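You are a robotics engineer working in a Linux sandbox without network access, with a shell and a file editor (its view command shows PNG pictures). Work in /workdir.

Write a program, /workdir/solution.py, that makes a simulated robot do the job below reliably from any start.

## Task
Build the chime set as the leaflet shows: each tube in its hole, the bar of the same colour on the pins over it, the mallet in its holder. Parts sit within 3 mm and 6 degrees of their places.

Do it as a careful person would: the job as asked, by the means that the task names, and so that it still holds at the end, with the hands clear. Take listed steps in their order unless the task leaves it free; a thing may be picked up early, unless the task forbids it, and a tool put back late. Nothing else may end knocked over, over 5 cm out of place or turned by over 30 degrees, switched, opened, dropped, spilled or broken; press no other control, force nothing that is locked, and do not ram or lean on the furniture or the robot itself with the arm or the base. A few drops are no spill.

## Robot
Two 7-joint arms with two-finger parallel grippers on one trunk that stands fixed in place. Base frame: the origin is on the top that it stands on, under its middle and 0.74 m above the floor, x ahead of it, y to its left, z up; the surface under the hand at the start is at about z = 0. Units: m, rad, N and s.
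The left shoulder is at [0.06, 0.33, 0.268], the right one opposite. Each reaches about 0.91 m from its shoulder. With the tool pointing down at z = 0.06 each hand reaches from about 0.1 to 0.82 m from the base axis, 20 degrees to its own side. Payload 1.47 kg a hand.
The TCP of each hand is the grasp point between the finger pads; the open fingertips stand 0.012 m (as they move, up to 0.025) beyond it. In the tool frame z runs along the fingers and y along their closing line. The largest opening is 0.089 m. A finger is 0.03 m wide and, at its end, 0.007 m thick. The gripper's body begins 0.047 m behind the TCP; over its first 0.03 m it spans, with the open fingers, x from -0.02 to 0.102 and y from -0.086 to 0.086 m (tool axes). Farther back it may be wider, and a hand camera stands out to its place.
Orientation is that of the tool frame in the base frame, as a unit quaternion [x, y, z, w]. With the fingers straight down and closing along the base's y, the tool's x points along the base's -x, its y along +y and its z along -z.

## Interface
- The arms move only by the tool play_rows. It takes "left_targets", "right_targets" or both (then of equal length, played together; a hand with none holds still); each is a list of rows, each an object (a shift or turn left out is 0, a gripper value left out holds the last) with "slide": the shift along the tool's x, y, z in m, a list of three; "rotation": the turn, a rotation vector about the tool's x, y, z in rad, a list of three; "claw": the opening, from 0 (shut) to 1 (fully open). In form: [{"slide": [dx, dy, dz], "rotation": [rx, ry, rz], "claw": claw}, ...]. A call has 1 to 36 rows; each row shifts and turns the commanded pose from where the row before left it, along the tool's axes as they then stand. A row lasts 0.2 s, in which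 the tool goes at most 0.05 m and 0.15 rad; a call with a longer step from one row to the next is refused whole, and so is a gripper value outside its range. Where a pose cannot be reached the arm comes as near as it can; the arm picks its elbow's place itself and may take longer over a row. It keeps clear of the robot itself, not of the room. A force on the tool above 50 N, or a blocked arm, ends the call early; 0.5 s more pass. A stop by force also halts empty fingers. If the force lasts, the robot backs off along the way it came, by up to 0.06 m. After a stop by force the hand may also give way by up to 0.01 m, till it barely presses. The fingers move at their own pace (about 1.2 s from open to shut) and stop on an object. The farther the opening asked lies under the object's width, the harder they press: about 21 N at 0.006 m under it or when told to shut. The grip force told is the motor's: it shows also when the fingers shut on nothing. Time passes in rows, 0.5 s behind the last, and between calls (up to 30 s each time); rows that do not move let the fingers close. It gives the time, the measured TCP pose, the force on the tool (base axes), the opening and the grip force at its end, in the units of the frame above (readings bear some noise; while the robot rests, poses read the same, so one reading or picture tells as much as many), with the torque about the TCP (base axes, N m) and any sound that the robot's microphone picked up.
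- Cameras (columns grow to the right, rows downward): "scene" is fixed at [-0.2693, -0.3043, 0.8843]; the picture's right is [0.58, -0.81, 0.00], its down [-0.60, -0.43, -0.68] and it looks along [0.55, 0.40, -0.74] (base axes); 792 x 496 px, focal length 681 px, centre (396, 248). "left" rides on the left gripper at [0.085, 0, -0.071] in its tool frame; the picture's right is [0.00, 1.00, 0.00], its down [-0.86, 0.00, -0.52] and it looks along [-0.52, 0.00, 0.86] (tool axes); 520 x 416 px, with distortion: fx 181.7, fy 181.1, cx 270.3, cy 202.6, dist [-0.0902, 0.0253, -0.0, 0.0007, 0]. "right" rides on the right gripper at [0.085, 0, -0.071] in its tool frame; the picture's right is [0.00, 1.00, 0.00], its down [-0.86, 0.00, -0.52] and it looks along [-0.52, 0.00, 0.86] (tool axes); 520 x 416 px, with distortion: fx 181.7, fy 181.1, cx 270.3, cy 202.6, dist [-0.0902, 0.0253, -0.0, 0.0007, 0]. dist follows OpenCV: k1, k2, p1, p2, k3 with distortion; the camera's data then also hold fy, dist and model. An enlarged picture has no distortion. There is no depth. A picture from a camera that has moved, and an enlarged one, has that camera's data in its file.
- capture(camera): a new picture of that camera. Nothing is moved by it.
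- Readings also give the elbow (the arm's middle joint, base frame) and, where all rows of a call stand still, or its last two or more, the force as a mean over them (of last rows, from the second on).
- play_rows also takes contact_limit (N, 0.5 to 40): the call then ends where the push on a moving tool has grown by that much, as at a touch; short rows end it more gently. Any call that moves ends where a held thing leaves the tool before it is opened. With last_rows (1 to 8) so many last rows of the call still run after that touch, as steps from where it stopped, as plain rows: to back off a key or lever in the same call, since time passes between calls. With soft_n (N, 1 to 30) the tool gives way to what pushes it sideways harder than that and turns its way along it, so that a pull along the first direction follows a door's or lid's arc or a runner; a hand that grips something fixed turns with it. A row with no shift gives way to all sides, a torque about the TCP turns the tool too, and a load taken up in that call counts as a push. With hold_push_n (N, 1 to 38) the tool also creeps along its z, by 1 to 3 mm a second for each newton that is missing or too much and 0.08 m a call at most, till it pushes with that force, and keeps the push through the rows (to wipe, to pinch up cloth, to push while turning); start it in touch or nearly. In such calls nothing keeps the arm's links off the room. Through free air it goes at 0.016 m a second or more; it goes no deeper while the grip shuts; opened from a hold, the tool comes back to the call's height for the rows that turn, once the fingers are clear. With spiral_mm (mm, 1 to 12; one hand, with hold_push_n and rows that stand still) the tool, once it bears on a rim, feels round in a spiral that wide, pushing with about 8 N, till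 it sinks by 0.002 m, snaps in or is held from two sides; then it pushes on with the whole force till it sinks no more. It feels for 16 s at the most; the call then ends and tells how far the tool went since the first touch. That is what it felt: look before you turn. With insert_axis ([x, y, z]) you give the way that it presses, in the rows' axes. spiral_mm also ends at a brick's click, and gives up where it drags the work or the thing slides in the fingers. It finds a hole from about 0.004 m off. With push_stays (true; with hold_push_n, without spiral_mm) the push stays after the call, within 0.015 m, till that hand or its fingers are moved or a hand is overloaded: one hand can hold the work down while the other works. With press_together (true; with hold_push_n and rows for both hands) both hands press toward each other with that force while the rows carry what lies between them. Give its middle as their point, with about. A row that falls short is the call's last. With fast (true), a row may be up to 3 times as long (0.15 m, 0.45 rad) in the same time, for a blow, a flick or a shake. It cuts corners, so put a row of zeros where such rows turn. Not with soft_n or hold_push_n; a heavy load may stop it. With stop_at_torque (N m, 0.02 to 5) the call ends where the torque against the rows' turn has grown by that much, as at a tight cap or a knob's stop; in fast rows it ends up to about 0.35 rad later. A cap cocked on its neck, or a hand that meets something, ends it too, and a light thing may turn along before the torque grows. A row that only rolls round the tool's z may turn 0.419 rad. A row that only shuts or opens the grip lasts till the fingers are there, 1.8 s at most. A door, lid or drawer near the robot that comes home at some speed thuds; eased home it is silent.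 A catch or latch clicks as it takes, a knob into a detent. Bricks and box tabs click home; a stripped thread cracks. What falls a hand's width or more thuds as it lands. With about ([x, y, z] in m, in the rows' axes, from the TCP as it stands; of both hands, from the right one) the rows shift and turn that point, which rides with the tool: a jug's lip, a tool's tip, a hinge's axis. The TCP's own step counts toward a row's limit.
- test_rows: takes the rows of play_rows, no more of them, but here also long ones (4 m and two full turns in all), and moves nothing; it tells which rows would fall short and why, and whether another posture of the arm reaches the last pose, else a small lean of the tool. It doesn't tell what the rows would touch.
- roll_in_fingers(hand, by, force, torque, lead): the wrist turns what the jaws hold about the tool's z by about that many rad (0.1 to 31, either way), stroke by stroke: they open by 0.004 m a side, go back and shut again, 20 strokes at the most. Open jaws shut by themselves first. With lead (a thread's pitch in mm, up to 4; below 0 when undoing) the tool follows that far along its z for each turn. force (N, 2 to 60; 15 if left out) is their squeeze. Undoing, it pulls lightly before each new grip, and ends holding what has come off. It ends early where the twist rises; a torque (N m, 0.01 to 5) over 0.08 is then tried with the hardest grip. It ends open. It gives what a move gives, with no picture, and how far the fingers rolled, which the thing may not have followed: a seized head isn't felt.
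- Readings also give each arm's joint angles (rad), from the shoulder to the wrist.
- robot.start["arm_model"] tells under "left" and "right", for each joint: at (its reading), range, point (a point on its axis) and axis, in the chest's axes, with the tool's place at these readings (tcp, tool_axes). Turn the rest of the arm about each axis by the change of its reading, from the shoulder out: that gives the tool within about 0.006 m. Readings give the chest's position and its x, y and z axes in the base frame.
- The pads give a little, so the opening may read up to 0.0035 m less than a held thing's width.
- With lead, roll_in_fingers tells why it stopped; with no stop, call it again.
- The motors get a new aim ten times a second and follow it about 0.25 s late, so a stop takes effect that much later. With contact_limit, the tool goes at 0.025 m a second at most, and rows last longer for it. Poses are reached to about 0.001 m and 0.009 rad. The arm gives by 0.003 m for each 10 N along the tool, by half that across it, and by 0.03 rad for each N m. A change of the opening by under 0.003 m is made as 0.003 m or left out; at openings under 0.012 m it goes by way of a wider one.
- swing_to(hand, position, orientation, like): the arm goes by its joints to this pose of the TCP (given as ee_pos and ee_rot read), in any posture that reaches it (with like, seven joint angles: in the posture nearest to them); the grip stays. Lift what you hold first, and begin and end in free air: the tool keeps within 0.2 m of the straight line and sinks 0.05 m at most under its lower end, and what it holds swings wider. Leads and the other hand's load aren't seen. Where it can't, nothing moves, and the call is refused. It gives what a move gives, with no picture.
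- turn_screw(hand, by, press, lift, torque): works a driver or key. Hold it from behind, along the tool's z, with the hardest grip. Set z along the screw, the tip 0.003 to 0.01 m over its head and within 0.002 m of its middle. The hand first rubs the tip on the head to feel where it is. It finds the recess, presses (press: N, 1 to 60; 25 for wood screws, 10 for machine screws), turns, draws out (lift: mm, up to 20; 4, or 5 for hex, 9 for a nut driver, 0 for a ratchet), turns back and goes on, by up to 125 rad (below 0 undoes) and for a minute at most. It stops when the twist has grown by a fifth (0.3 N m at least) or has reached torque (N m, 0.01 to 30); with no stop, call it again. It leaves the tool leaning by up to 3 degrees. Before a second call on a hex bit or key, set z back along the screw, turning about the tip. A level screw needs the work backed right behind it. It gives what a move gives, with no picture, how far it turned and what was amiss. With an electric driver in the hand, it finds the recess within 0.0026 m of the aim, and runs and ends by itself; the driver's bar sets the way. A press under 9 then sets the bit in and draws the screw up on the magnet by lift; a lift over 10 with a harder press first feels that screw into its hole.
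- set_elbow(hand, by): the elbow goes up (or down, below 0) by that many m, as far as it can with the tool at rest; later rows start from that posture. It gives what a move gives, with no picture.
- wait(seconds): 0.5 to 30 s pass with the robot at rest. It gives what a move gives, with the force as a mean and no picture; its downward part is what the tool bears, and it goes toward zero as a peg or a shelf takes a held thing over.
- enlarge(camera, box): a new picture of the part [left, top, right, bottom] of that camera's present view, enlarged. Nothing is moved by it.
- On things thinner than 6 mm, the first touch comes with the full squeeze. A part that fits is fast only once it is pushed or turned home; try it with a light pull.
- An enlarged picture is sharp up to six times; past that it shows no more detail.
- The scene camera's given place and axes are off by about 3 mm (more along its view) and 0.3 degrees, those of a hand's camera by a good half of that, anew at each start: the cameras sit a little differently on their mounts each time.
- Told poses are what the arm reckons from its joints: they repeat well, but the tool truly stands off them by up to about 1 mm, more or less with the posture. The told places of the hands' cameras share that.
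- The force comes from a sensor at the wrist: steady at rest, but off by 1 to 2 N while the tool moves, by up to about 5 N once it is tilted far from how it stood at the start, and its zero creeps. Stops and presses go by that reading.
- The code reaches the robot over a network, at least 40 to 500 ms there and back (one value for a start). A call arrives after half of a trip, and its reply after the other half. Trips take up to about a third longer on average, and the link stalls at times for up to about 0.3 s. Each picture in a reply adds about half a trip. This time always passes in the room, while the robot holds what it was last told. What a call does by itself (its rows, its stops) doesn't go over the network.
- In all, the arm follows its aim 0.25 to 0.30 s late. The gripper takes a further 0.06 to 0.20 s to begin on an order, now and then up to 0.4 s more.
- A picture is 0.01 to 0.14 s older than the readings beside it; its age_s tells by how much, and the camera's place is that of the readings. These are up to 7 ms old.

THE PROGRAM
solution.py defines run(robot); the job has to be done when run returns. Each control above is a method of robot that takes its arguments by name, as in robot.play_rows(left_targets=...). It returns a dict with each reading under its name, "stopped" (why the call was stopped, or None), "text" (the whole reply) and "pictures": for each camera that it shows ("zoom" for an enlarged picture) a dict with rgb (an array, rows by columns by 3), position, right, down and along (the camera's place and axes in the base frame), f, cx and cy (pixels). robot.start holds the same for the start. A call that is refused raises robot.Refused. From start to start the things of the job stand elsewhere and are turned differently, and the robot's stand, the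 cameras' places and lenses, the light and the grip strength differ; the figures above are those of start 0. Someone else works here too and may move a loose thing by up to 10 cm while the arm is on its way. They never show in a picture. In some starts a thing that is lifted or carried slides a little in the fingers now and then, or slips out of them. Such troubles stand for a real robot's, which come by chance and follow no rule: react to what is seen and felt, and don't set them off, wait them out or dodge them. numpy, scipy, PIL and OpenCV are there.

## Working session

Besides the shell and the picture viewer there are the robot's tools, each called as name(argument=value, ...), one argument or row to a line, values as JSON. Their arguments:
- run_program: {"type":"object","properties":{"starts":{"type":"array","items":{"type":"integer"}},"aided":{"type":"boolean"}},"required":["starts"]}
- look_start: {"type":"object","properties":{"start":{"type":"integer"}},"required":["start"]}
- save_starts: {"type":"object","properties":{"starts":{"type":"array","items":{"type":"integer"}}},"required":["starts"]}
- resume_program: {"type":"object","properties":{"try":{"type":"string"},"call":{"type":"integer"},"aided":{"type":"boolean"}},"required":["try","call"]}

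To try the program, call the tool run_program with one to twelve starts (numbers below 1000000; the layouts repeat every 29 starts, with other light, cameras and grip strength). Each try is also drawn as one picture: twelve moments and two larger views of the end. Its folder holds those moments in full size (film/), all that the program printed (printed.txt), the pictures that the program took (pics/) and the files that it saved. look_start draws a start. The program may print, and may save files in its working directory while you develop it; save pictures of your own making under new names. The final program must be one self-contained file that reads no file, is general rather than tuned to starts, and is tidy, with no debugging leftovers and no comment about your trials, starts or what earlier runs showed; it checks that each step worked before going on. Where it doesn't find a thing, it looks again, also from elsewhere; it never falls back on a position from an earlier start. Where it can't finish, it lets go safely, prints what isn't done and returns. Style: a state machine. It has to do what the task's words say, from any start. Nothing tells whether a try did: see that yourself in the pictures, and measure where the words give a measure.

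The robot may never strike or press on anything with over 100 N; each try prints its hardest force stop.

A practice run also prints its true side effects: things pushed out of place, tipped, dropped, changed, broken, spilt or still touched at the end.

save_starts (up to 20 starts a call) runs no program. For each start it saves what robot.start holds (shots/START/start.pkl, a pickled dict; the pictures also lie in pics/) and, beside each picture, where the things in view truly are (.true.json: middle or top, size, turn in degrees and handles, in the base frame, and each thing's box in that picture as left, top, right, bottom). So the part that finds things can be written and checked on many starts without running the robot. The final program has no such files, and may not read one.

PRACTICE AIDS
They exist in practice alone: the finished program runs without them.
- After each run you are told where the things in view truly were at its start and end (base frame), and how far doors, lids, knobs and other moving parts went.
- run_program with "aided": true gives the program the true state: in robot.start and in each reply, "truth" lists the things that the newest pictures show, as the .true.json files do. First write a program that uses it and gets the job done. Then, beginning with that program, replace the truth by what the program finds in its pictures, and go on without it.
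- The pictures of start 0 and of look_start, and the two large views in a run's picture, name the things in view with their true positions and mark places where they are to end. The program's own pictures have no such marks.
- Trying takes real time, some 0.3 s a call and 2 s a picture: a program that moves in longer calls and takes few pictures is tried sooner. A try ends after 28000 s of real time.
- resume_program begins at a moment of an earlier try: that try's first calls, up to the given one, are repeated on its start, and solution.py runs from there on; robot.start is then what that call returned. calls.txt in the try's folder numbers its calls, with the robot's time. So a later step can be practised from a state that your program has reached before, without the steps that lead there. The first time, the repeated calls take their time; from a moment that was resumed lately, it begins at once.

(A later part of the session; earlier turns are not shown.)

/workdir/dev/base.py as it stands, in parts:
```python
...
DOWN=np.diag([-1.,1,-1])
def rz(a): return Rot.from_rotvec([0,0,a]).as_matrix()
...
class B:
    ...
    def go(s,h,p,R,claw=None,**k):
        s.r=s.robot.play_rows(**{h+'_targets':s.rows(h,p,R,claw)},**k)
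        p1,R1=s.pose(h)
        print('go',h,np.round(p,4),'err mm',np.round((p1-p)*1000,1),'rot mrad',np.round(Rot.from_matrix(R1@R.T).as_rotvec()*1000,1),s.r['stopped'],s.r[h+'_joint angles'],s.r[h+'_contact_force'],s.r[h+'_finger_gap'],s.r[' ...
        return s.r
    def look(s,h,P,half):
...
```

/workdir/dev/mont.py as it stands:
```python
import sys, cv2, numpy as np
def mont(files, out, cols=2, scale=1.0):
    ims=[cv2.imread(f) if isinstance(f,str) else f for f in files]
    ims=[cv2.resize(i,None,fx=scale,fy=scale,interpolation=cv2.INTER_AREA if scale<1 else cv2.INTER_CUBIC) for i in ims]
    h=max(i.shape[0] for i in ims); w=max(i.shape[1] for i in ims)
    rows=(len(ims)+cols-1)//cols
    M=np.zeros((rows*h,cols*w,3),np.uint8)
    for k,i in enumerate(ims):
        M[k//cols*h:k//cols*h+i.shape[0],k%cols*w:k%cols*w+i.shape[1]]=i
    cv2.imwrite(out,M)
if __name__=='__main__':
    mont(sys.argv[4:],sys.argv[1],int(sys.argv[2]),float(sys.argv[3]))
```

```bash
cd /workdir; grep -v '^look' runs/005_start0/printed.txt | cut -c1-250; ls runs/005_start0/pics/*.png | xargs -n1 basename | tr '\n' ' '; python3 dev/mont.py view/m1.png 3 1.0 $(ls runs/005_start0/pics/*.png | grep -v 000_ | head -12);  python3 dev/mont.py view/m2.png 3 1.0 $(ls runs/005_start0/pics/*.png | grep -v 000_ | tail -n +13 | grep -v scene)
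```

```text
go left [0.3   0.177 0.3  ] err mm [-0.6  0.4 -0.3] rot mrad [ 0. -2.  0.] None [0.761, -0.688, -0.141, 2.423, -0.091, 1.401, -2.477] [0.0, -0.1, 0.0] 0.0888 1.6
go left [0.3   0.177 0.2  ] err mm [0.1 0.1 0.1] rot mrad [0. 2. 0.] None [0.756, -0.642, -0.171, 2.679, -0.113, 1.101, -2.471] [-0.1, -0.1, 0.2] 0.0888 3.0
[0.2998, 0.1771, 0.2001] [0.0, 1.0, 0.0, 0.0]
go left [0.3   0.273 0.18 ] err mm [ 0.1 -0.2  0. ] rot mrad [-2.  0.  0.] None [0.595, -0.827, -0.34, 2.817, -0.272, 1.138, -2.665] [0.0, -0.1, -0.1] 0.0888 7.1
go left [0.3   0.177 0.18 ] err mm [ 0.4 -0.7 -0.1] rot mrad [ 2.  0. -2.] None [0.77, -0.616, -0.19, 2.721, -0.129, 1.031, -2.463] [0.0, -0.1, -0.1] 0.0888 9.1
go left [0.3   0.081 0.18 ] err mm [ 0.6 -0.2 -0.2] rot mrad [ 2.  0. -2.] None [0.883, -0.361, -0.077, 2.545, -0.035, 0.958, -2.313] [0.0, -0.1, 0.1] 0.0888 11.0
go left [0.33 0.04 0.18] err mm [-0.4  0.9 -0.3] rot mrad [2. 2. 8.] None [0.892, -0.185, -0.07, 2.384, -0.016, 0.946, -2.302] [-0.2, -0.3, 0.0] 0.0888 13.0
go left [0.22  0.177 0.2  ] err mm [ 0.8 -0.4  0.5] rot mrad [-2. -4. -2.] None [0.846, -0.934, -0.073, 2.833, -0.063, 1.239, -2.32] [-0.3, -0.1, -0.1] 0.0888 15.9
go left [0.18  0.177 0.1  ] err mm [-0.5  0.4  0.5] rot mrad [-5.6 13.1 -2.9] None [1.93, -1.6, -0.922, 3.161, -1.19, 1.688, -1.216] [0.6, 0.7, 0.4] 0.0888 17.7
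go left [0.22  0.177 0.25 ] err mm [-0.9 -0.4 -0.4] rot mrad [ 8. -8. -2.] None [2.126, -1.497, -0.695, 2.602, -0.749, 1.916, -1.375] [0.0, -0.1, 0.0] 0.0888 21.2
go left [0.3  0.45 0.25] err mm [-1.5  1.4 -1.5] rot mrad [-4. -2.  4.] None [1.307, -1.751, -0.735, 2.454, -0.97, 2.213, -2.393] [0.0, -0.2, -0.1] 0.0888 23.8
go left [0.3  0.45 0.12] err mm [-0.5 -1.3  0.5] rot mrad [0. 4. 2.] None [0.923, -1.7, -1.164, 2.745, -1.239, 1.848, -2.594] [-0.1, 0.2, 0.1] 0.0888 25.3
go left [0.3   0.457 0.07 ] err mm [0.5 0.8 0.2] rot mrad [0. 4. 2.] None [0.829, -1.665, -1.368, 2.789, -1.41, 1.733, -2.658] [-0.2, -0.1, 0.2] 0.0888 27.3
go left [0.3  0.45 0.25] err mm [-1.2 -0.9  0. ] rot mrad [ 0. -8. -6.] None [1.025, -1.485, -0.798, 2.498, -0.871, 1.92, -2.601] [-0.3, -0.2, -0.2] 0.0888 29.6
go right [ 0.3  -0.08  0.34] err mm [-0.1  0.3 -0.2] rot mrad [-2. -2.  0.] None [1.459, -0.522, -0.489, 2.142, -0.241, 1.475, -2.091] [-0.7, -0.4, -0.3] 0.0888 31.6
go right [ 0.3  -0.08  0.24] err mm [ 0.3 -0.1 -0.2] rot mrad [-2.  0.  0.] None [1.426, -0.501, -0.538, 2.41, -0.269, 1.185, -2.094] [-0.4, -0.1, 0.5] 0.0888 33.4
go right [ 0.208 -0.071  0.24 ] err mm [-0.9 -0.2 -0.2] rot mrad [ 0. -4.  0.] None [1.473, -0.658, -0.347, 2.548, -0.227, 1.229, -1.869] [0.0, -0.3, -0.3] 0.0888 36.3
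go right [ 0.208 -0.071  0.13 ] err mm [0.5 0.7 1. ] rot mrad [ 6.  6. -2.] None [1.457, -0.49, -0.428, 2.766, -0.255, 0.841, -1.895] [-0.7, -0.5, 0.3] 0.0888 37.6
000_left.png 000_right.png 000_scene.png 004_left.png 006_zoom.png 008_zoom.png 010_zoom.png 013_zoom.png 014_zoom.png 016_zoom.png 020_left.png 021_zoom.png 022_zoom.png 027_left.png 028_zoom.png 030_zoom.png 034_right.png 036_right.png 037_zoom.png 038_zoom.png 039_zoom.png 043_right.png 044_zoom.png 045_zoom.png 046_scene.png 
```

View /workdir/view/m1.png

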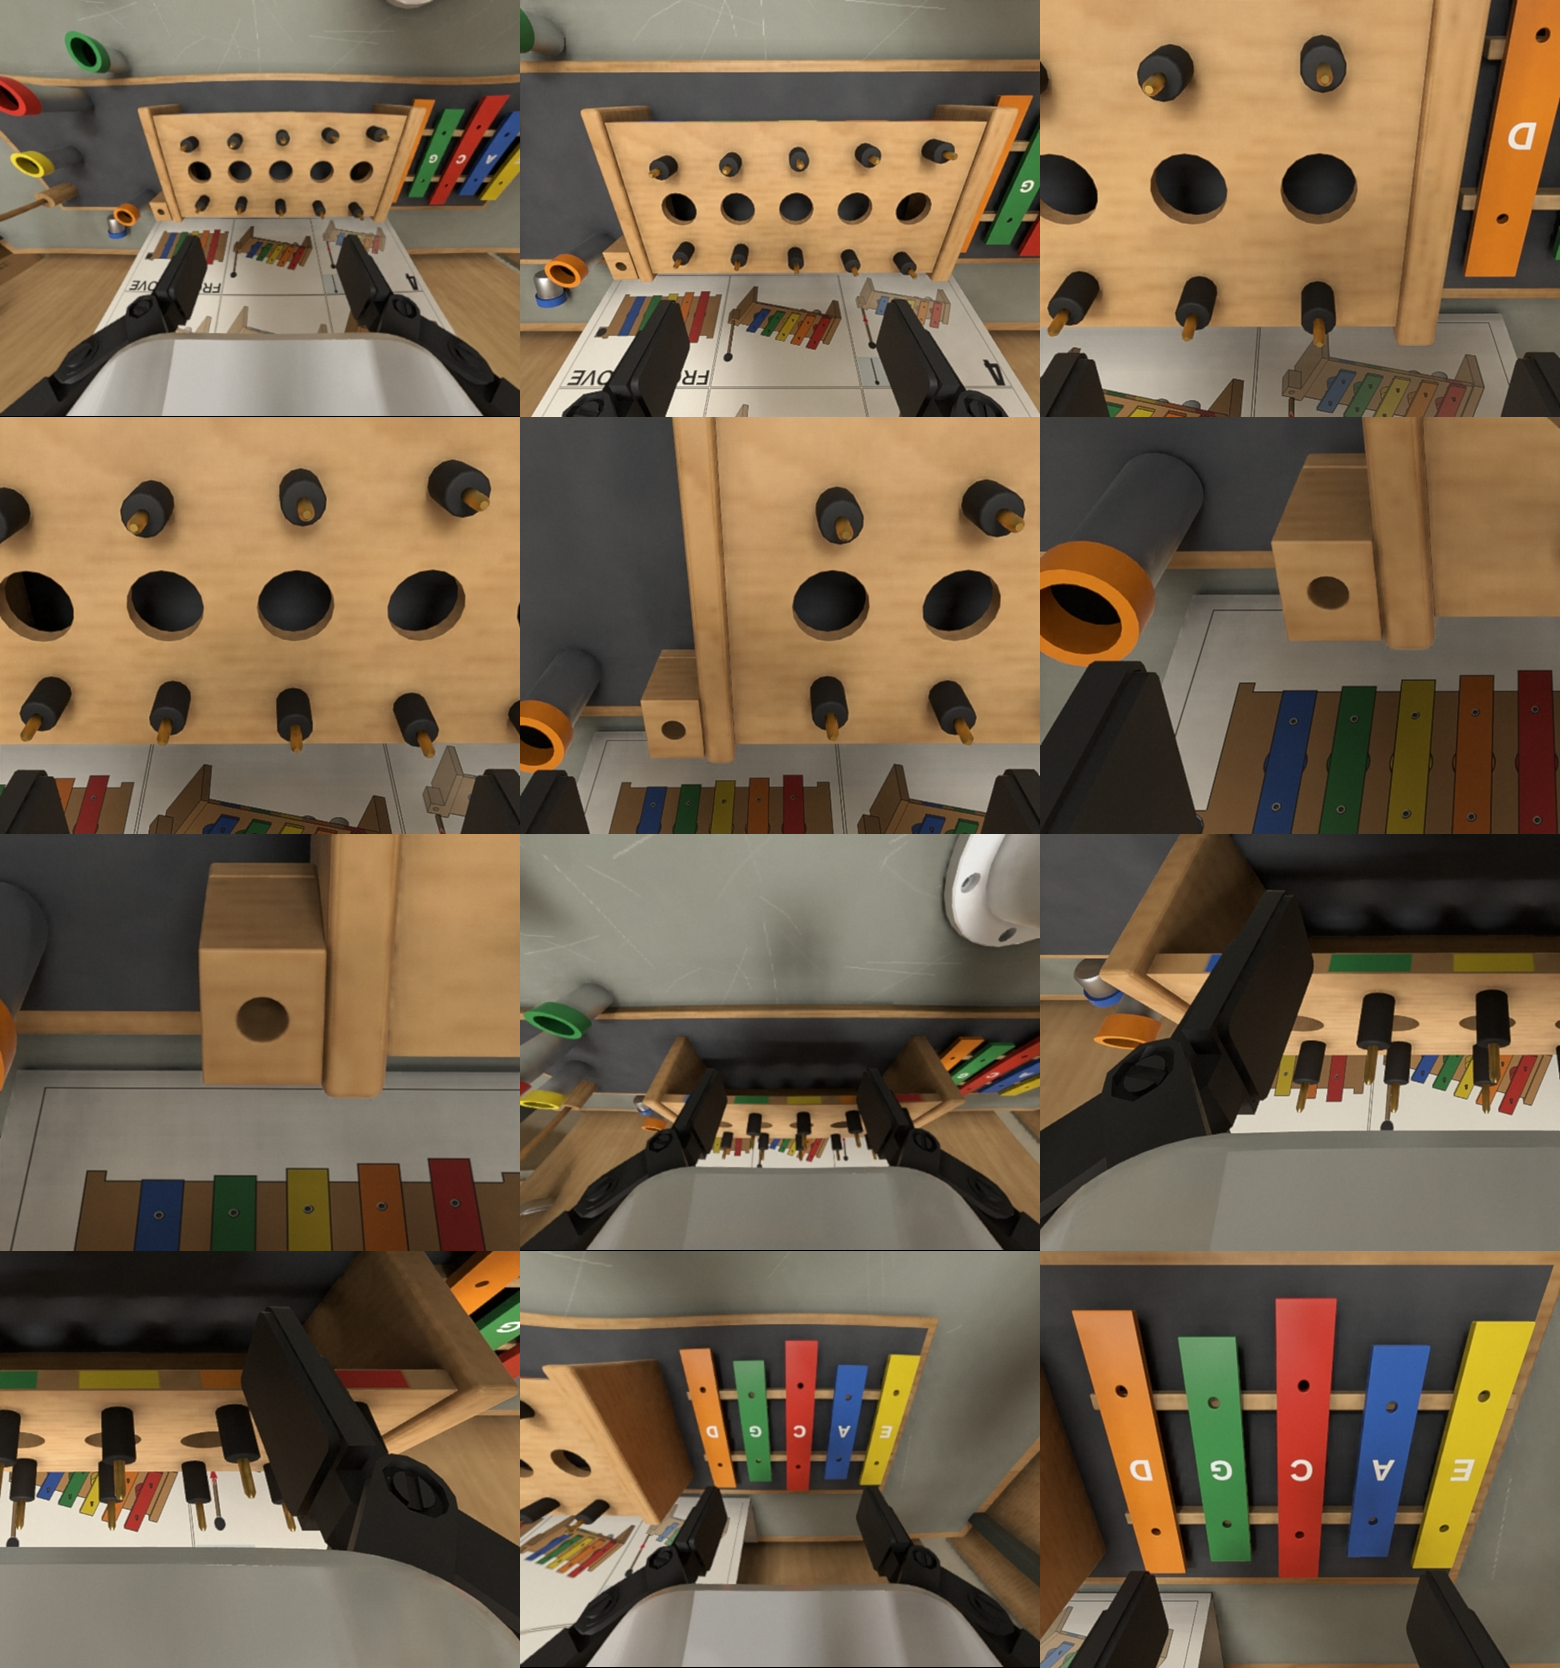

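View /workdir/view/m2.png

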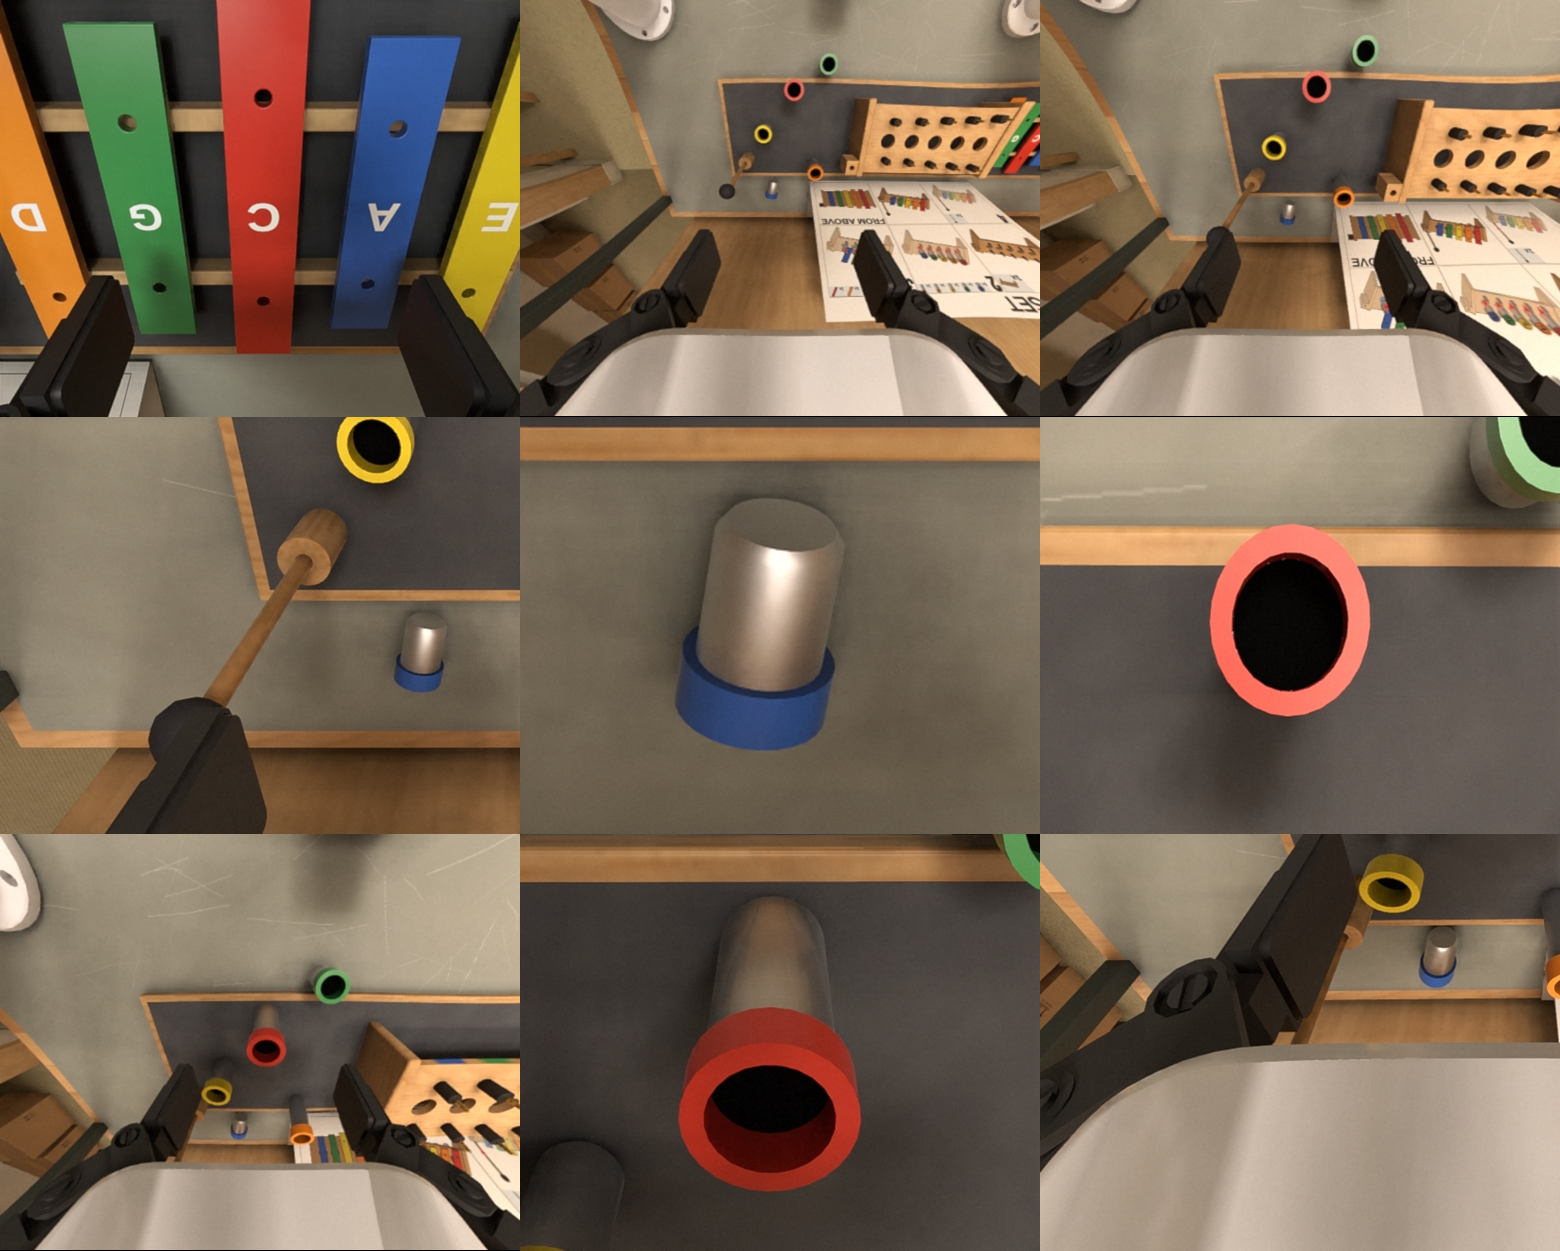

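```bash
cd /workdir; cat > dev/vis0.py <<'E'
import numpy as np, cv2, json
from scipy.optimize import least_squares
from scipy.spatial.transform import Rotation as Rot
from scipy.ndimage import map_coordinates
def load(path):
    d=json.load(open(path.replace('.png','.json')))
    d['rgb']=cv2.imread(path)[:,:,::-1].copy()
    return d
class View:
    def __init__(s,d):
        s.rgb=d['rgb']; s.pos=np.array(d['position'],float)
        s.R=Rot.from_matrix(np.array([d['right'],d['down'],d['along']],float).T).as_matrix()
        s.f=np.array([d['f'],d.get('fy',d['f'])]); s.c=np.array([d['cx'],d['cy']])-0.5
        s.dist=np.array(d.get('dist',[0]*5),float)
        s.img=cv2.GaussianBlur(np.sqrt(s.rgb.astype(np.float32)/255)*0+s.rgb.astype(np.float32),(0,0),0.8)
    def project(s,P,b=None):
        pos,R=s.pos,s.R
        if b is not None:
            pos=pos+R@b[:3]; R=R@Rot.from_rotvec(b[3:]).as_matrix()
        q=(np.asarray(P)-pos)@R
        x=q[...,:2]/q[...,2:]
        r2=(x**2).sum(-1,keepdims=True)
        return x*(1+s.dist[0]*r2+s.dist[1]*r2**2)*s.f+s.c
    def ray(s,uv):
        x=(np.asarray(uv,float)-s.c)/s.f; x0=x.copy()
        for _ in range(20):
            r2=(x**2).sum(-1,keepdims=True); x=x0/(1+s.dist[0]*r2+s.dist[1]*r2**2)
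        d=np.concatenate([x,np.ones(x.shape[:-1]+(1,))],-1)@s.R.T
        return d/np.linalg.norm(d,axis=-1,keepdims=True)
    def plane(s,uv,z):
        d=s.ray(uv); return s.pos+d*((z-s.pos[2])/d[...,2:])
def tri(obs):
    A=np.zeros((3,3));b=np.zeros(3)
    for v,uv in obs:
        d=v.ray(uv); M=np.eye(3)-np.outer(d,d); A+=M; b+=M@v.pos
    return np.linalg.solve(A,b)
E
cat > dev/t1.py <<'E'
import sys; sys.path.insert(0,'dev')
from vis0 import *
V={k:View(load(f'runs/005_start0/pics/{k:03d}_zoom.png')) for k in (6,8,10,13,14,16,21,22,28,30,37,38,39,44)}
np.set_printoptions(precision=4,suppress=True)
# green hole in 10 and 13
print('green hole',tri([(V[10],(165,187)),(V[13],(441,187))]))
print('orange hole',tri([(V[10],(426,187)),(V[8],(148,187))]))
print('near pin green',tri([(V[10],(137,108)),(V[13],(497,106))]))
print('near pin orange',tri([(V[10],(483,88)),(V[8],(112,89))]))
print('far pin green',tri([(V[10],(163,324)),(V[13],(447,323))]))
print('holder',tri([(V[13],(153,313)),(V[16],(262,184))]))
for k in (8,10,13,16,30,44):
    cv2.imwrite(f'view/z{k}.png',cv2.resize(V[k].rgb[:,:,::-1],None,fx=2,fy=2,interpolation=cv2.INTER_CUBIC))
E
python3 dev/t1.py;  python3 dev/mont.py view/m1.png 2 1.0 view/z10.png view/z13.png; python3 dev/mont.py view/m2.png 4 0.75 shots/{1,2,3,4,5,6,7,8,9,10,11,12,13,14,15,16}/pics/000_right.png
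```

```text
green hole [0.2873 0.1446 0.0836]
orange hole [0.2873 0.2346 0.0839]
near pin green [0.2523 0.1449 0.1115]
near pin orange [0.2473 0.235  0.1124]
far pin green [0.3243 0.1449 0.1121]
holder [0.3379 0.0406 0.0881]
```

View /workdir/view/m2.png

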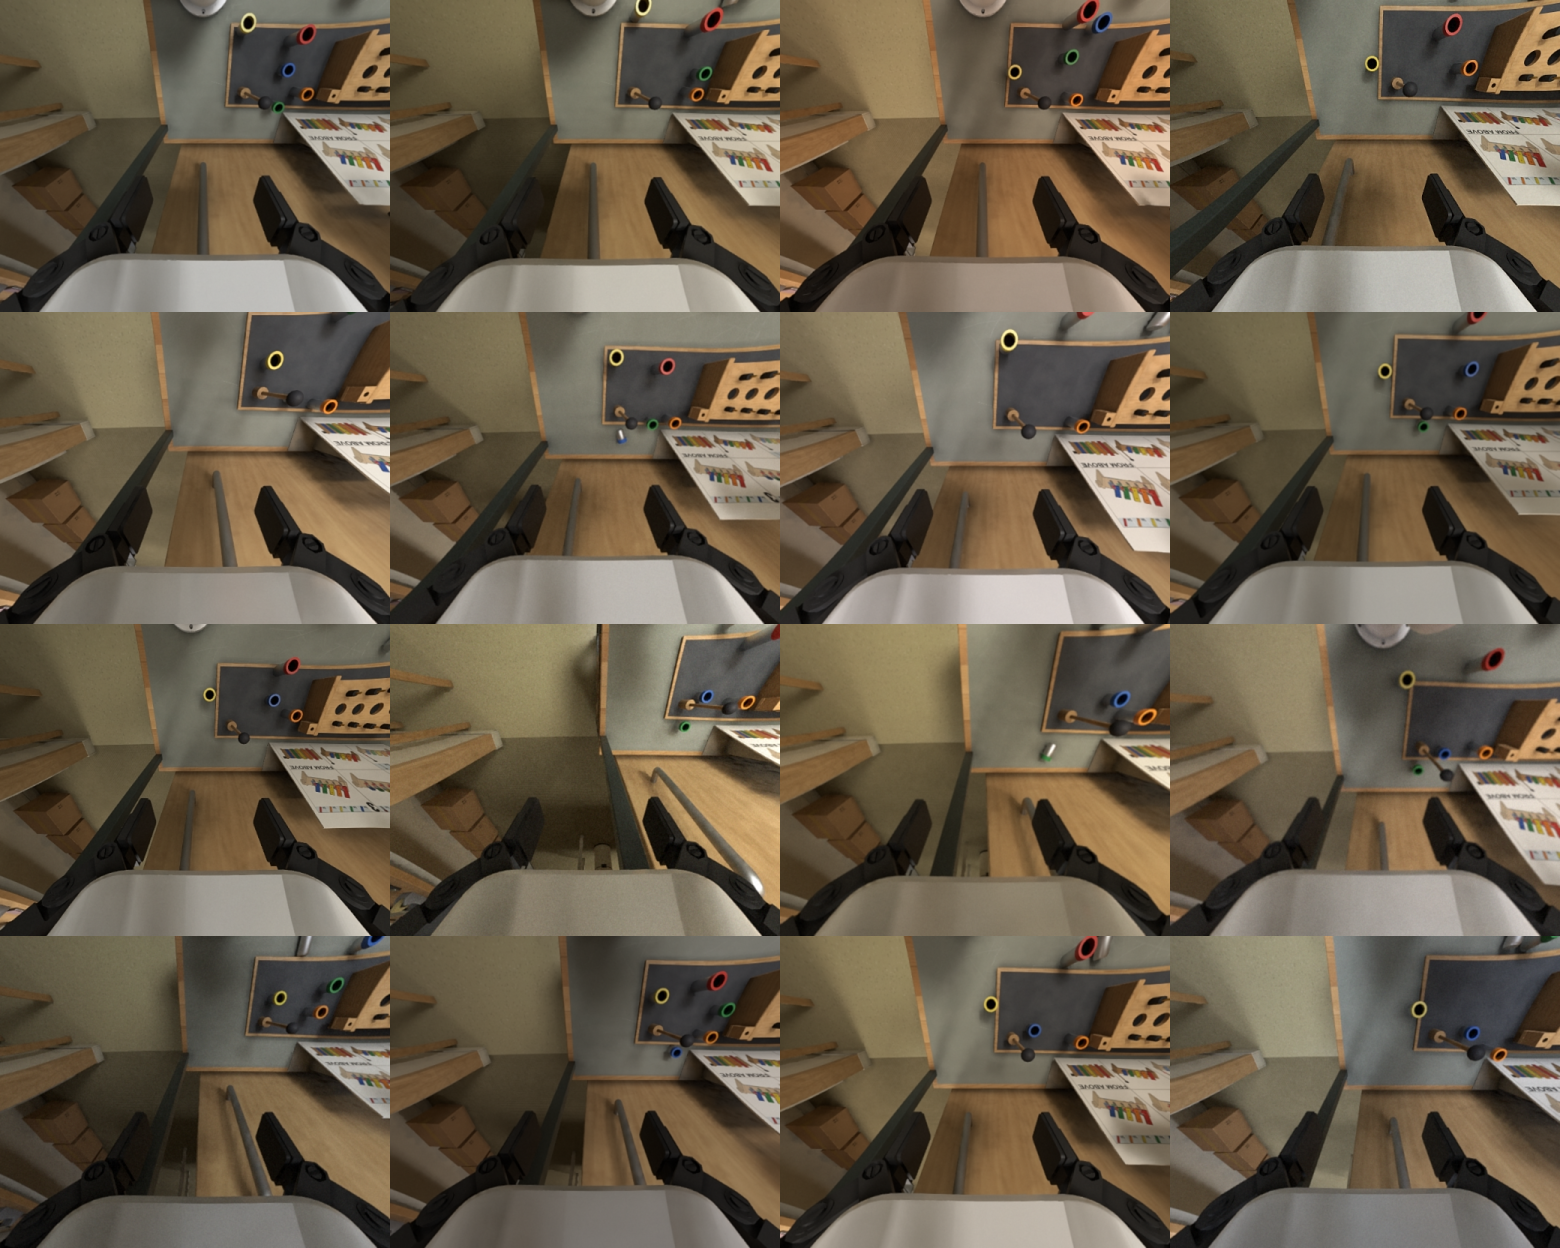

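```bash
cd /workdir; cat dev/base.py > solution.py; cat >> solution.py <<'E'
def scene_zoom(robot,P,half):
    c=robot.start['pictures']['scene']
    q=np.array([c['right'],c['down'],c['along']])@(np.array(P)-c['position'])
    u=c['cx']+c['f']*q[0]/q[2]; v=c['cy']+c['f']*q[1]/q[2]; w=half*c['f']/q[2]
    return robot.enlarge(camera='scene',box=[int(max(0,u-w)),int(max(0,v-w*0.626)),int(min(792,u+w)),int(min(496,v+w*0.626))])
def run(robot):
    b=B(robot); log=[]
    def note(tag,r): log.append((tag,{k:v for k,v in r.items()}))
    # right hand camera looks horizontally at the left hand
    b.go('left',[0.30,0.20,0.33],DOWN)
    b.go('right',[0.30,-0.25,0.36],DOWN)
    zc=np.array([0,1,0.]); 
    Rc=np.array([[-1,0,0],[0,0,-1],[0,-1,0.]]).T  # placeholder
    # tool: z towards +y and down, camera above
    a=np.radians(31.2)
    z=np.array([0,np.cos(a),np.sin(a)]); x=np.array([0,np.sin(a),-np.cos(a)])
    z=np.array([0,np.cos(a),-np.sin(a)]); x=np.array([0,-np.sin(a),-np.cos(a)])
    R=np.array([x,np.cross(z,x),z]).T
    b.go('right',[0.30,-0.15,0.42],R)
    for claw,yaw in ((1,0),(1,np.pi/2),(0.33,np.pi/2),(0.6,np.pi/2)):
        b.go('left',[0.30,0.20,0.33],rz(yaw)@DOWN,claw=claw)
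        b.r=robot.wait(seconds=1.5)
        note('cap',robot.capture(camera='right'))
        note('l',robot.capture(camera='left'))
        note('z',b.look('right',[0.29,0.2,0.40],0.15))
        note('z',b.look('right',[0.30,0.2,0.355],0.09))
    note('s',robot.capture(camera='scene'))
    b.go('right',[0.30,-0.25,0.36],DOWN)
    for yaw in (np.pi/2,np.pi/4,0):
        b.go('left',[0.285,0.177,0.2],rz(yaw)@DOWN,claw=1)
        b.r=robot.wait(seconds=1.0)
        note('cal',b.look('left',[0.285,0.177,0.09],0.15))
        note('cal',b.look('left',[0.285,0.177,0.09],0.07))
    pickle.dump(log,open('log.pkl','wb'))
E
```

```text
(no output)
```

run_program(
  starts=[0],
  aided=true,
)

```text
start 0: the program ran to its end; ended at 47 s after 41 calls; force stops 0; side effects: none; picture: runs/006_start0/film.png
truly, at the start (base frame, m): resonator tube middle [0.208, -0.071, 0.05], turned 141.0 degrees; chime bar middle [0.285, 0.457, 0.025], turned -90.0 degrees; resonator tube middle [0.352, -0.027, 0.045], turned -29.0 degrees; chime bar middle [0.285, 0.369, 0.025], turned -90.0 degrees; resonator tube middle [0.279, -0.126, 0.041], turned -46.0 degrees; chime bar middle [0.285, 0.545, 0.025], turned -90.0 degrees; resonator tube middle [0.168, -0.013, 0.024], turned -28.0 degrees; chime bar middle [0.285, 0.413, 0.025], turned -90.0 degrees; resonator tube middle [0.419, -0.12, 0.014], turned 78.0 degrees; chime bar middle [0.285, 0.501, 0.025], turned -90.0 degrees; chime mallet middle [0.34, -0.17, 0.101], turned -90.0 degrees; sliding door middle [0.54, 0.169, 0.301], slid to 0.97 (shut 0.0, open 0.97); chime set leaflet middle [0.456, 0.18, 0.149], turned -90.0 degrees; chime frame middle [0.285, 0.177, 0.064], turned -90.0 degrees; chime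 work board middle [0.285, 0.18, 0.026], turned -90.0 degrees
truly, at the end (base frame, m): resonator tube middle [0.208, -0.071, 0.05], turned 141.0 degrees; chime bar middle [0.285, 0.457, 0.025], turned -90.0 degrees; resonator tube middle [0.352, -0.027, 0.045], turned -29.0 degrees; chime bar middle [0.285, 0.369, 0.025], turned -90.0 degrees; resonator tube middle [0.279, -0.126, 0.041], turned -46.0 degrees; chime bar middle [0.285, 0.545, 0.025], turned -90.0 degrees; resonator tube middle [0.168, -0.013, 0.024], turned -28.0 degrees; chime bar middle [0.285, 0.413, 0.025], turned -90.0 degrees; resonator tube middle [0.419, -0.12, 0.014], turned 78.0 degrees; chime bar middle [0.285, 0.501, 0.025], turned -90.0 degrees; chime mallet middle [0.34, -0.17, 0.101], turned -90.0 degrees; chime frame middle [0.285, 0.177, 0.064], turned -90.0 degrees; chime set leaflet middle [0.456, 0.18, 0.149], turned -90.0 degrees; chime work board middle [0.285, 0.18, 0.026], turned -90.0 degrees; sliding door middle [0.54, 0.169, 0.301], slid to 0.97 (shut 0.0, open 0.97)
truly, parts that move: sliding door slides from 0 (shut) to 970 (open) mm: 970 at the start, 970 to 970 on the way, 970 at the end
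19353767995), np.float64(235.0478153285524)] 3.95 times; it has an f, cx and cy of its own {'position': array([0.2847, 0.0929, 0.2711]), 'right': array([-1.    , -0.0064, -0.0012]), 'down': array([-0.0061,  0.8592,  0.5116]), 'along': array([-0.0021,  0.5116, -0.8592]), 'f': 717.7, 'cx': 263.5, 'cy': 286.9, 'age_s': 0.019, 'rgb': (417, 520, 3)}
go left [0.285 0.177 0.2  ] err mm [-0.3  0.  -0.4] rot mrad [-5.2  2.2 -4. ] None [0.553, -0.691, 0.037, 2.716, 0.031, 1.115, -1.791] [-0.1, -0.2, 0.0] 0.0888 39.9
look left [0.285, 0.177, 0.09] [np.float64(133.4656556217257), np.float64(74.66031349523045), np.float64(407.309318920019), np.float64(293.7352441338651)] 1.76 times; it has an f, cx and cy of its own {'position': array([0.2243, 0.118 , 0.2707]), 'right': array([-0.7075,  0.7067, -0.0029]), 'down': array([0.6054, 0.6081, 0.5136]), 'along': array([ 0.3647,  0.3617, -0.858 ]), 'f': 319.5, 'cx': 261.2, 'cy': 246.0, 'age_s': 0.037, 'rgb': (417, 520, 3)}
look left [0.285, 0.177, 0.09] [np.float64(206.49063250127054), np.float64(133.08029499886635), np.float64(334.2843420404741), np.float64(235.3152626302292)] 3.97 times; it has an f, cx and cy of its own {'position': array([0.2243, 0.118 , 0.2707]), 'right': array([-0.7075,  0.7067, -0.0029]), 'down': array([0.6054, 0.6081, 0.5136]), 'along': array([ 0.3648,  0.3617, -0.858 ]), 'f': 720.7, 'cx': 261.5, 'cy': 285.1, 'age_s': 0.026, 'rgb': (417, 520, 3)}
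go left [0.285 0.177 0.2  ] err mm [ 0.3 -0.4 -0.2] rot mrad [ 4. -2. -2.] None [0.737, -0.691, -0.124, 2.712, -0.091, 1.119, -2.463] [-0.3, -0.3, 0.0] 0.0888 44.6
look left [0.285, 0.177, 0.09] [np.float64(132.91154469985054), np.float64(73.13857315073726), np.float64(407.6175087663107), np.float64(292.9033444039054)] 1.75 times; it has an f, cx and cy of its own {'position': array([0.1999, 0.1774, 0.27  ]), 'right': array([-0.0027,  1.    ,  0.002 ]), 'down': array([0.8546, 0.0013, 0.5193]), 'along': array([ 0.5193,  0.0031, -0.8546]), 'f': 318.2, 'cx': 262.1, 'cy': 247.8, 'age_s': 0.045, 'rgb': (417, 520, 3)}
look left [0.285, 0.177, 0.09] [np.float64(206.16646845090656), np.float64(131.7425121515821), np.float64(334.3625850152547), np.float64(234.29940540306058)] 3.95 times; it has an f, cx and cy of its own {'position': array([0.1999, 0.1774, 0.27  ]), 'right': array([-0.0027,  1.    ,  0.002 ]), 'down': array([0.8546, 0.0012, 0.5193]), 'along': array([ 0.5193,  0.0031, -0.8546]), 'f': 717.7, 'cx': 261.5, 'cy': 290.9, 'age_s': 0.043, 'rgb': (417, 520, 3)}
```

```bash
cd /workdir; grep -v '^look' runs/006_start0/printed.txt | cut -c1-250; ls runs/006_start0; ls runs/006_start0/pics/*.png | xargs -n1 basename | tr '\n' ' '; python3 dev/mont.py view/m1.png 3 1.0 $(ls runs/006_start0/pics/*.png | grep -v 000_ | grep -v _left| head -12)
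```

```text
go left [0.3  0.2  0.33] err mm [-0.8  0.4 -0.6] rot mrad [-2. -2.  0.] None [0.742, -0.724, -0.164, 2.354, -0.108, 1.503, -2.517] [0.0, -0.2, 0.0] 0.0888 1.7
go right [ 0.3  -0.25  0.36] err mm [0.2 0.  0. ] rot mrad [ 0. -6. -2.] None [1.21, -0.927, -0.478, 2.267, -0.386, 1.726, -2.297] [0.1, 0.0, 0.4] 0.0888 3.0
go right [ 0.3  -0.15  0.42] err mm [-0.1 -4.7 -2.7] rot mrad [-43.2  50.6 -75.4] None [2.128, -2.019, -0.513, 2.489, -0.929, 1.553, -3.056] [-0.5, -0.6, 0.1] 0.0888 7.0
go left [0.3  0.2  0.33] err mm [ 0.4  0.7 -0.5] rot mrad [0. 0. 0.] None [0.742, -0.721, -0.168, 2.351, -0.11, 1.504, -2.519] [-0.1, -0.2, -0.1] 0.0888 8.0
go left [0.3  0.2  0.33] err mm [ 0.  -0.2  0.1] rot mrad [-1.4  1.4  7.1] None [0.328, -0.71, 0.112, 2.347, 0.075, 1.503, -1.155] [-0.1, -0.2, 0.0] 0.0888 15.4
go left [0.3  0.2  0.33] err mm [ 0.1 -0.2  0.1] rot mrad [0.  2.8 2.8] None [0.33, -0.71, 0.112, 2.349, 0.075, 1.503, -1.157] [-0.2, -0.2, -0.1] 0.0492 20.2
go left [0.3  0.2  0.33] err mm [ 0.  -0.2  0. ] rot mrad [ 5.7 -5.7 -5.7] None [0.332, -0.714, 0.115, 2.351, 0.07, 1.497, -1.162] [-0.1, -0.2, 0.0] 0.0528 25.5
go right [ 0.3  -0.25  0.36] err mm [0.6 0.6 0.3] rot mrad [-4. -6.  6.] None [1.703, -1.175, -0.604, 2.222, -0.604, 1.951, -1.953] [-0.7, 0.0, -0.2] 0.0888 33.5
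go left [0.285 0.177 0.2  ] err mm [ 0.  -0.4  0.5] rot mrad [-2.8  0.   5.7] None [0.363, -0.705, 0.209, 2.71, 0.154, 1.127, -1.108] [-0.1, 0.2, 0.4] 0.0888 35.1
go left [0.285 0.177 0.2  ] err mm [-0.3  0.  -0.4] rot mrad [-5.2  2.2 -4. ] None [0.553, -0.691, 0.037, 2.716, 0.031, 1.115, -1.791] [-0.1, -0.2, 0.0] 0.0888 39.9
go left [0.285 0.177 0.2  ] err mm [ 0.3 -0.4 -0.2] rot mrad [ 4. -2. -2.] None [0.737, -0.691, -0.124, 2.712, -0.091, 1.119, -2.463] [-0.3, -0.3, 0.0] 0.0888 44.6
calls.txt
film
film.png
log.pkl
pics
printed.txt
solution.py
000_left.png 000_right.png 000_scene.png 007_right.png 008_left.png 009_zoom.png 010_zoom.png 014_right.png 015_left.png 016_zoom.png 017_zoom.png 021_right.png 022_left.png 023_zoom.png 024_zoom.png 028_right.png 029_left.png 030_zoom.png 031_zoom.png 032_scene.png 037_zoom.png 038_zoom.png 042_zoom.png 043_zoom.png 046_zoom.png 047_zoom.png 
```

View /workdir/view/m1.png

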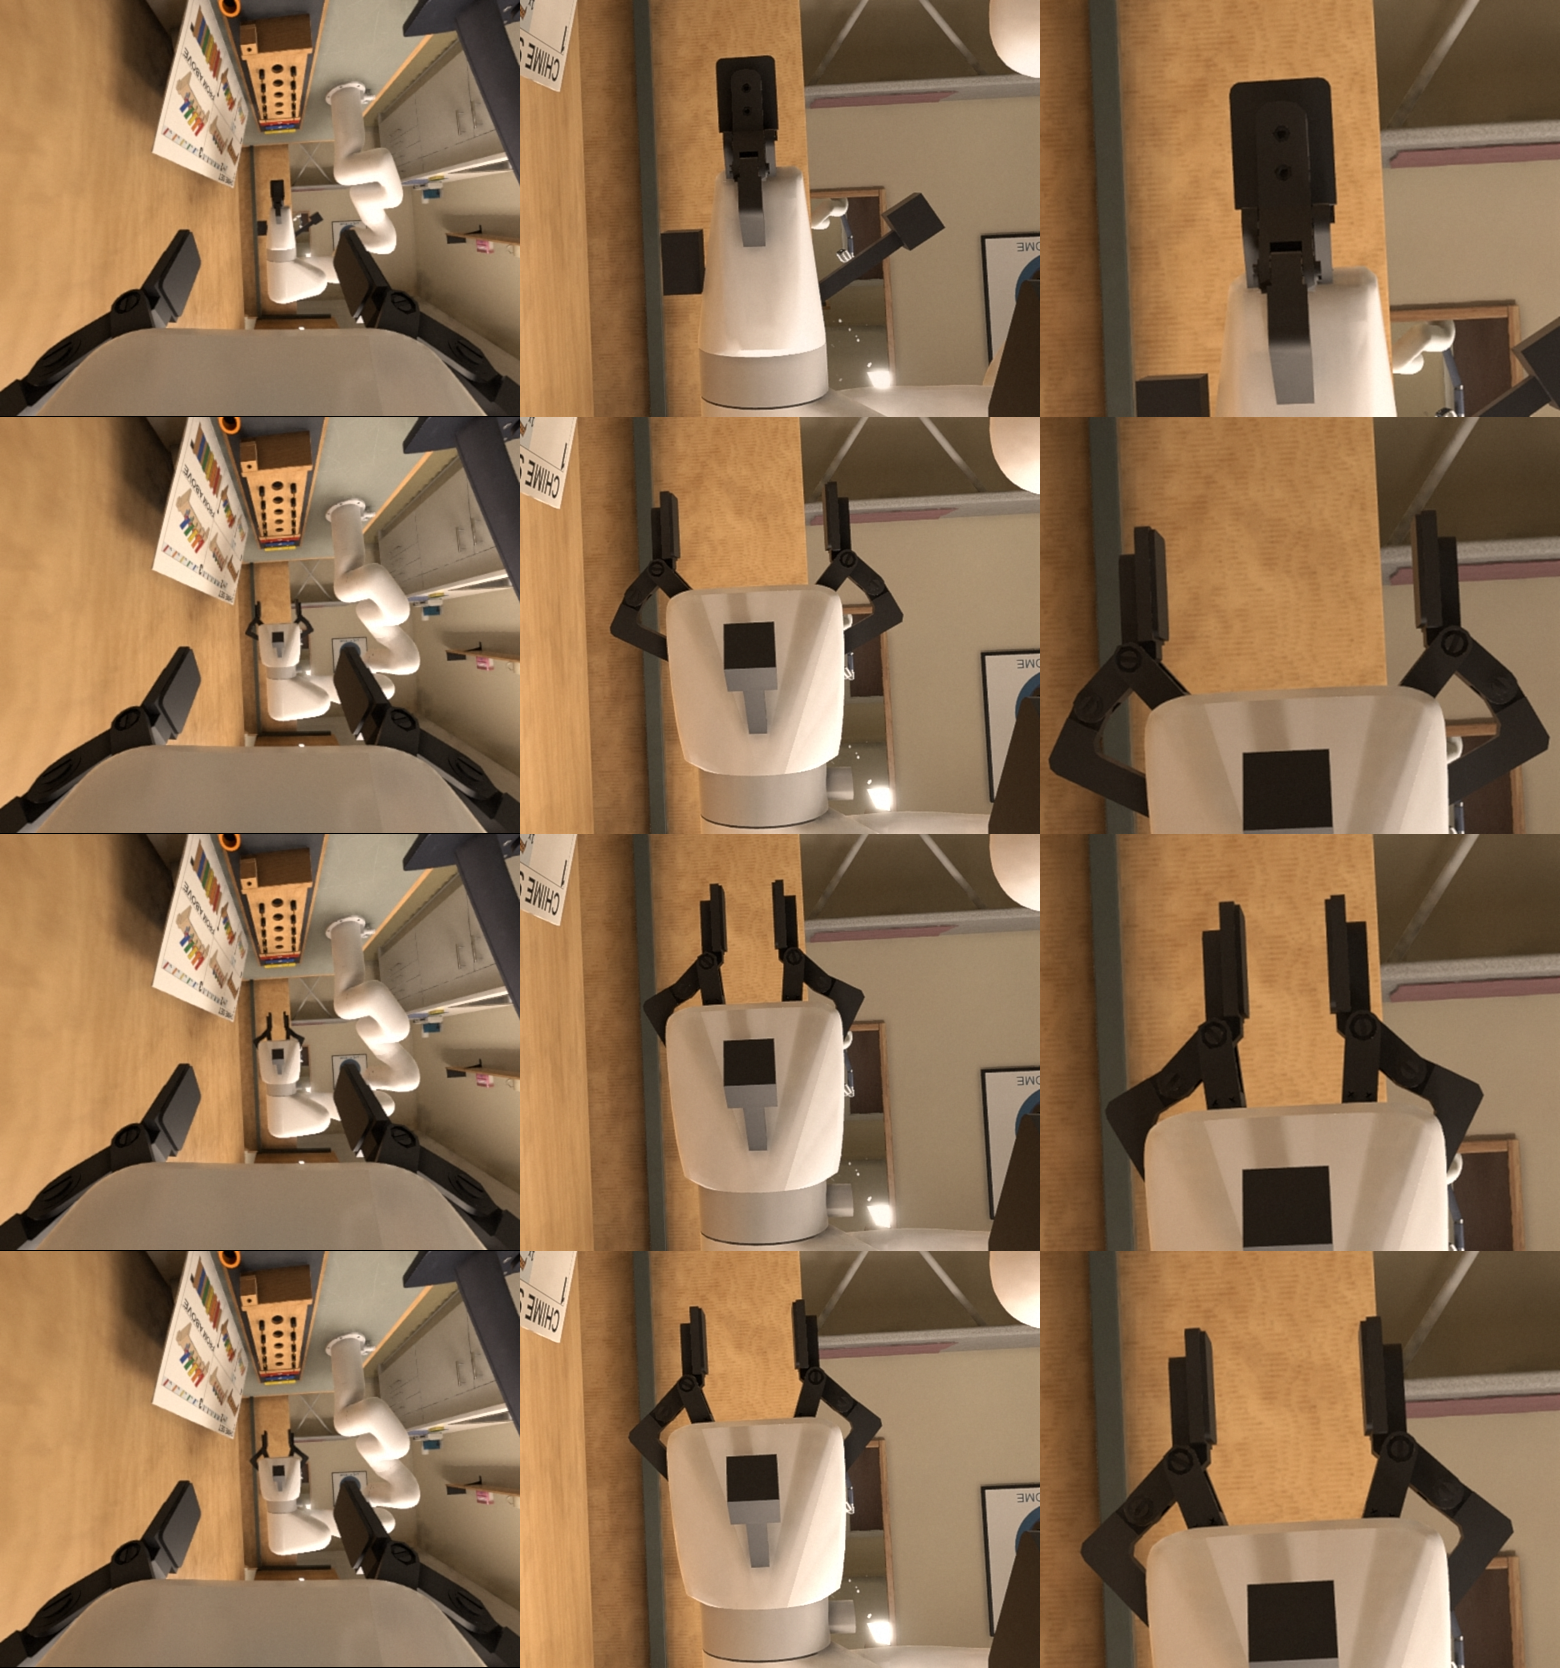

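```bash
cd /workdir; cat > dev/t2.py <<'E'
import sys; sys.path.insert(0,'dev')
from vis0 import *
import pickle
np.set_printoptions(precision=1,suppress=True)
log=pickle.load(open('runs/006_start0/log.pkl','rb'))
Z=[r for t,r in log if t=='z']
def back(r,uv,axis,off=0):
    v=View(r['pictures']['zoom']); p=np.array(r['left_ee_pos']); R=Rot.from_quat(r['left_ee_rot']).as_matrix()
    o=R.T@(v.pos-p); d=R.T@v.ray(uv); return (o+d*(off-o[axis])/d[axis])*1000
print('side')
for n,uv in dict(cam1=(365,214),cam2=(399,193),cam3=(424,226),cam4=(390,250),mount1=(303,285),mount2=(305,303),palm1=(198,172),palm2=(281,168),b1=(183,270),b2=(298,270),fl1=(180,352),fl2=(305,348),fl3=(181,398),fl4=(309,395)).items(): print(n,back(Z[0],uv,1))
for n,uv in dict(tip1=(190,85),tip2=(292,78),pad1=(195,210),pad2=(294,205),bk1=(215,110),bk2=(268,105),k1=(227,345),k2=(274,345)).items(): print(n,back(Z[1],uv,1,-0.05))
print('front open')
for n,uv in dict(tipin=(124,110),tipout=(94,110),bk=(80,138),bk2=(84,220),j=(87,240),o1=(60,240),o2=(35,265),el=(10,335),el2=(14,355),base=(108,397),palm=(125,278),palmr=(385,268),elr=(508,320),tipr=(377,95)).items(): print(n,back(Z[3],uv,0))
print('front 30',Z[5]['left_finger_gap'])
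for n,uv in dict(tipin=(203,68),tipout=(180,68),bk=(162,98),bk2=(166,180),j=(176,198),o1=(150,203),el=(67,265),el2=(68,280),base=(105,335),palm=(125,283),elr=(443,255),tipr=(286,62)).items(): print(n,back(Z[5],uv,0))
print('front 53',Z[7]['left_finger_gap'])
for n,uv in dict(tipin=(170,78),tipout=(146,78),bk=(129,108),el=(42,295),elr=(472,275),tipr=(322,66)).items(): print(n,back(Z[7],uv,0))
print('body')
for n,uv in dict(a=(147,190),b=(147,270),c=(167,345),d=(180,360),e=(182,400),f=(324,190),g=(324,280),conn=(333,355),conn2=(333,378)).items(): print(n,back(Z[2],uv,0))
for n,uv in dict(a=(204,207),b=(255,205),c=(205,270),d=(256,268),e=(226,315),f=(247,315)).items(): print('cam',n,back(Z[2],uv,0,0.1))
E
python3 dev/t2.py; python3 dev/mont.py view/m1.png 2 1.0 shots/{3,12,19,24,25,27}/pics/000_scene.png
```

```text
sideTraceback (most recent call last):
  File "/workdir/dev/t2.py", line 11, in <module>
    for n,uv in dict(cam1=(365,214),cam2=(399,193),cam3=(424,226),cam4=(390,250),mount1=(303,285),mount2=(305,303),palm1=(198,172),palm2=(281,168),b1=(183,270),b2=(298,270),fl1=(180,352),fl2=(305,348),fl3=(181,398),fl4=(309,395)).items(): print(n,back(Z[0],uv,1))
                                                                                                                                                                                                                                                       ~~~~^^^^^^^^^^^
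  File "/workdir/dev/t2.py", line 8, in back
    v=View(r['pictures']['zoom']); p=np.array(r['left_ee_pos']); R=Rot.from_quat(r['left_ee_rot']).as_matrix()
                                              ~^^^^^^^^^^^^^^^
KeyError: 'left_ee_pos'
```

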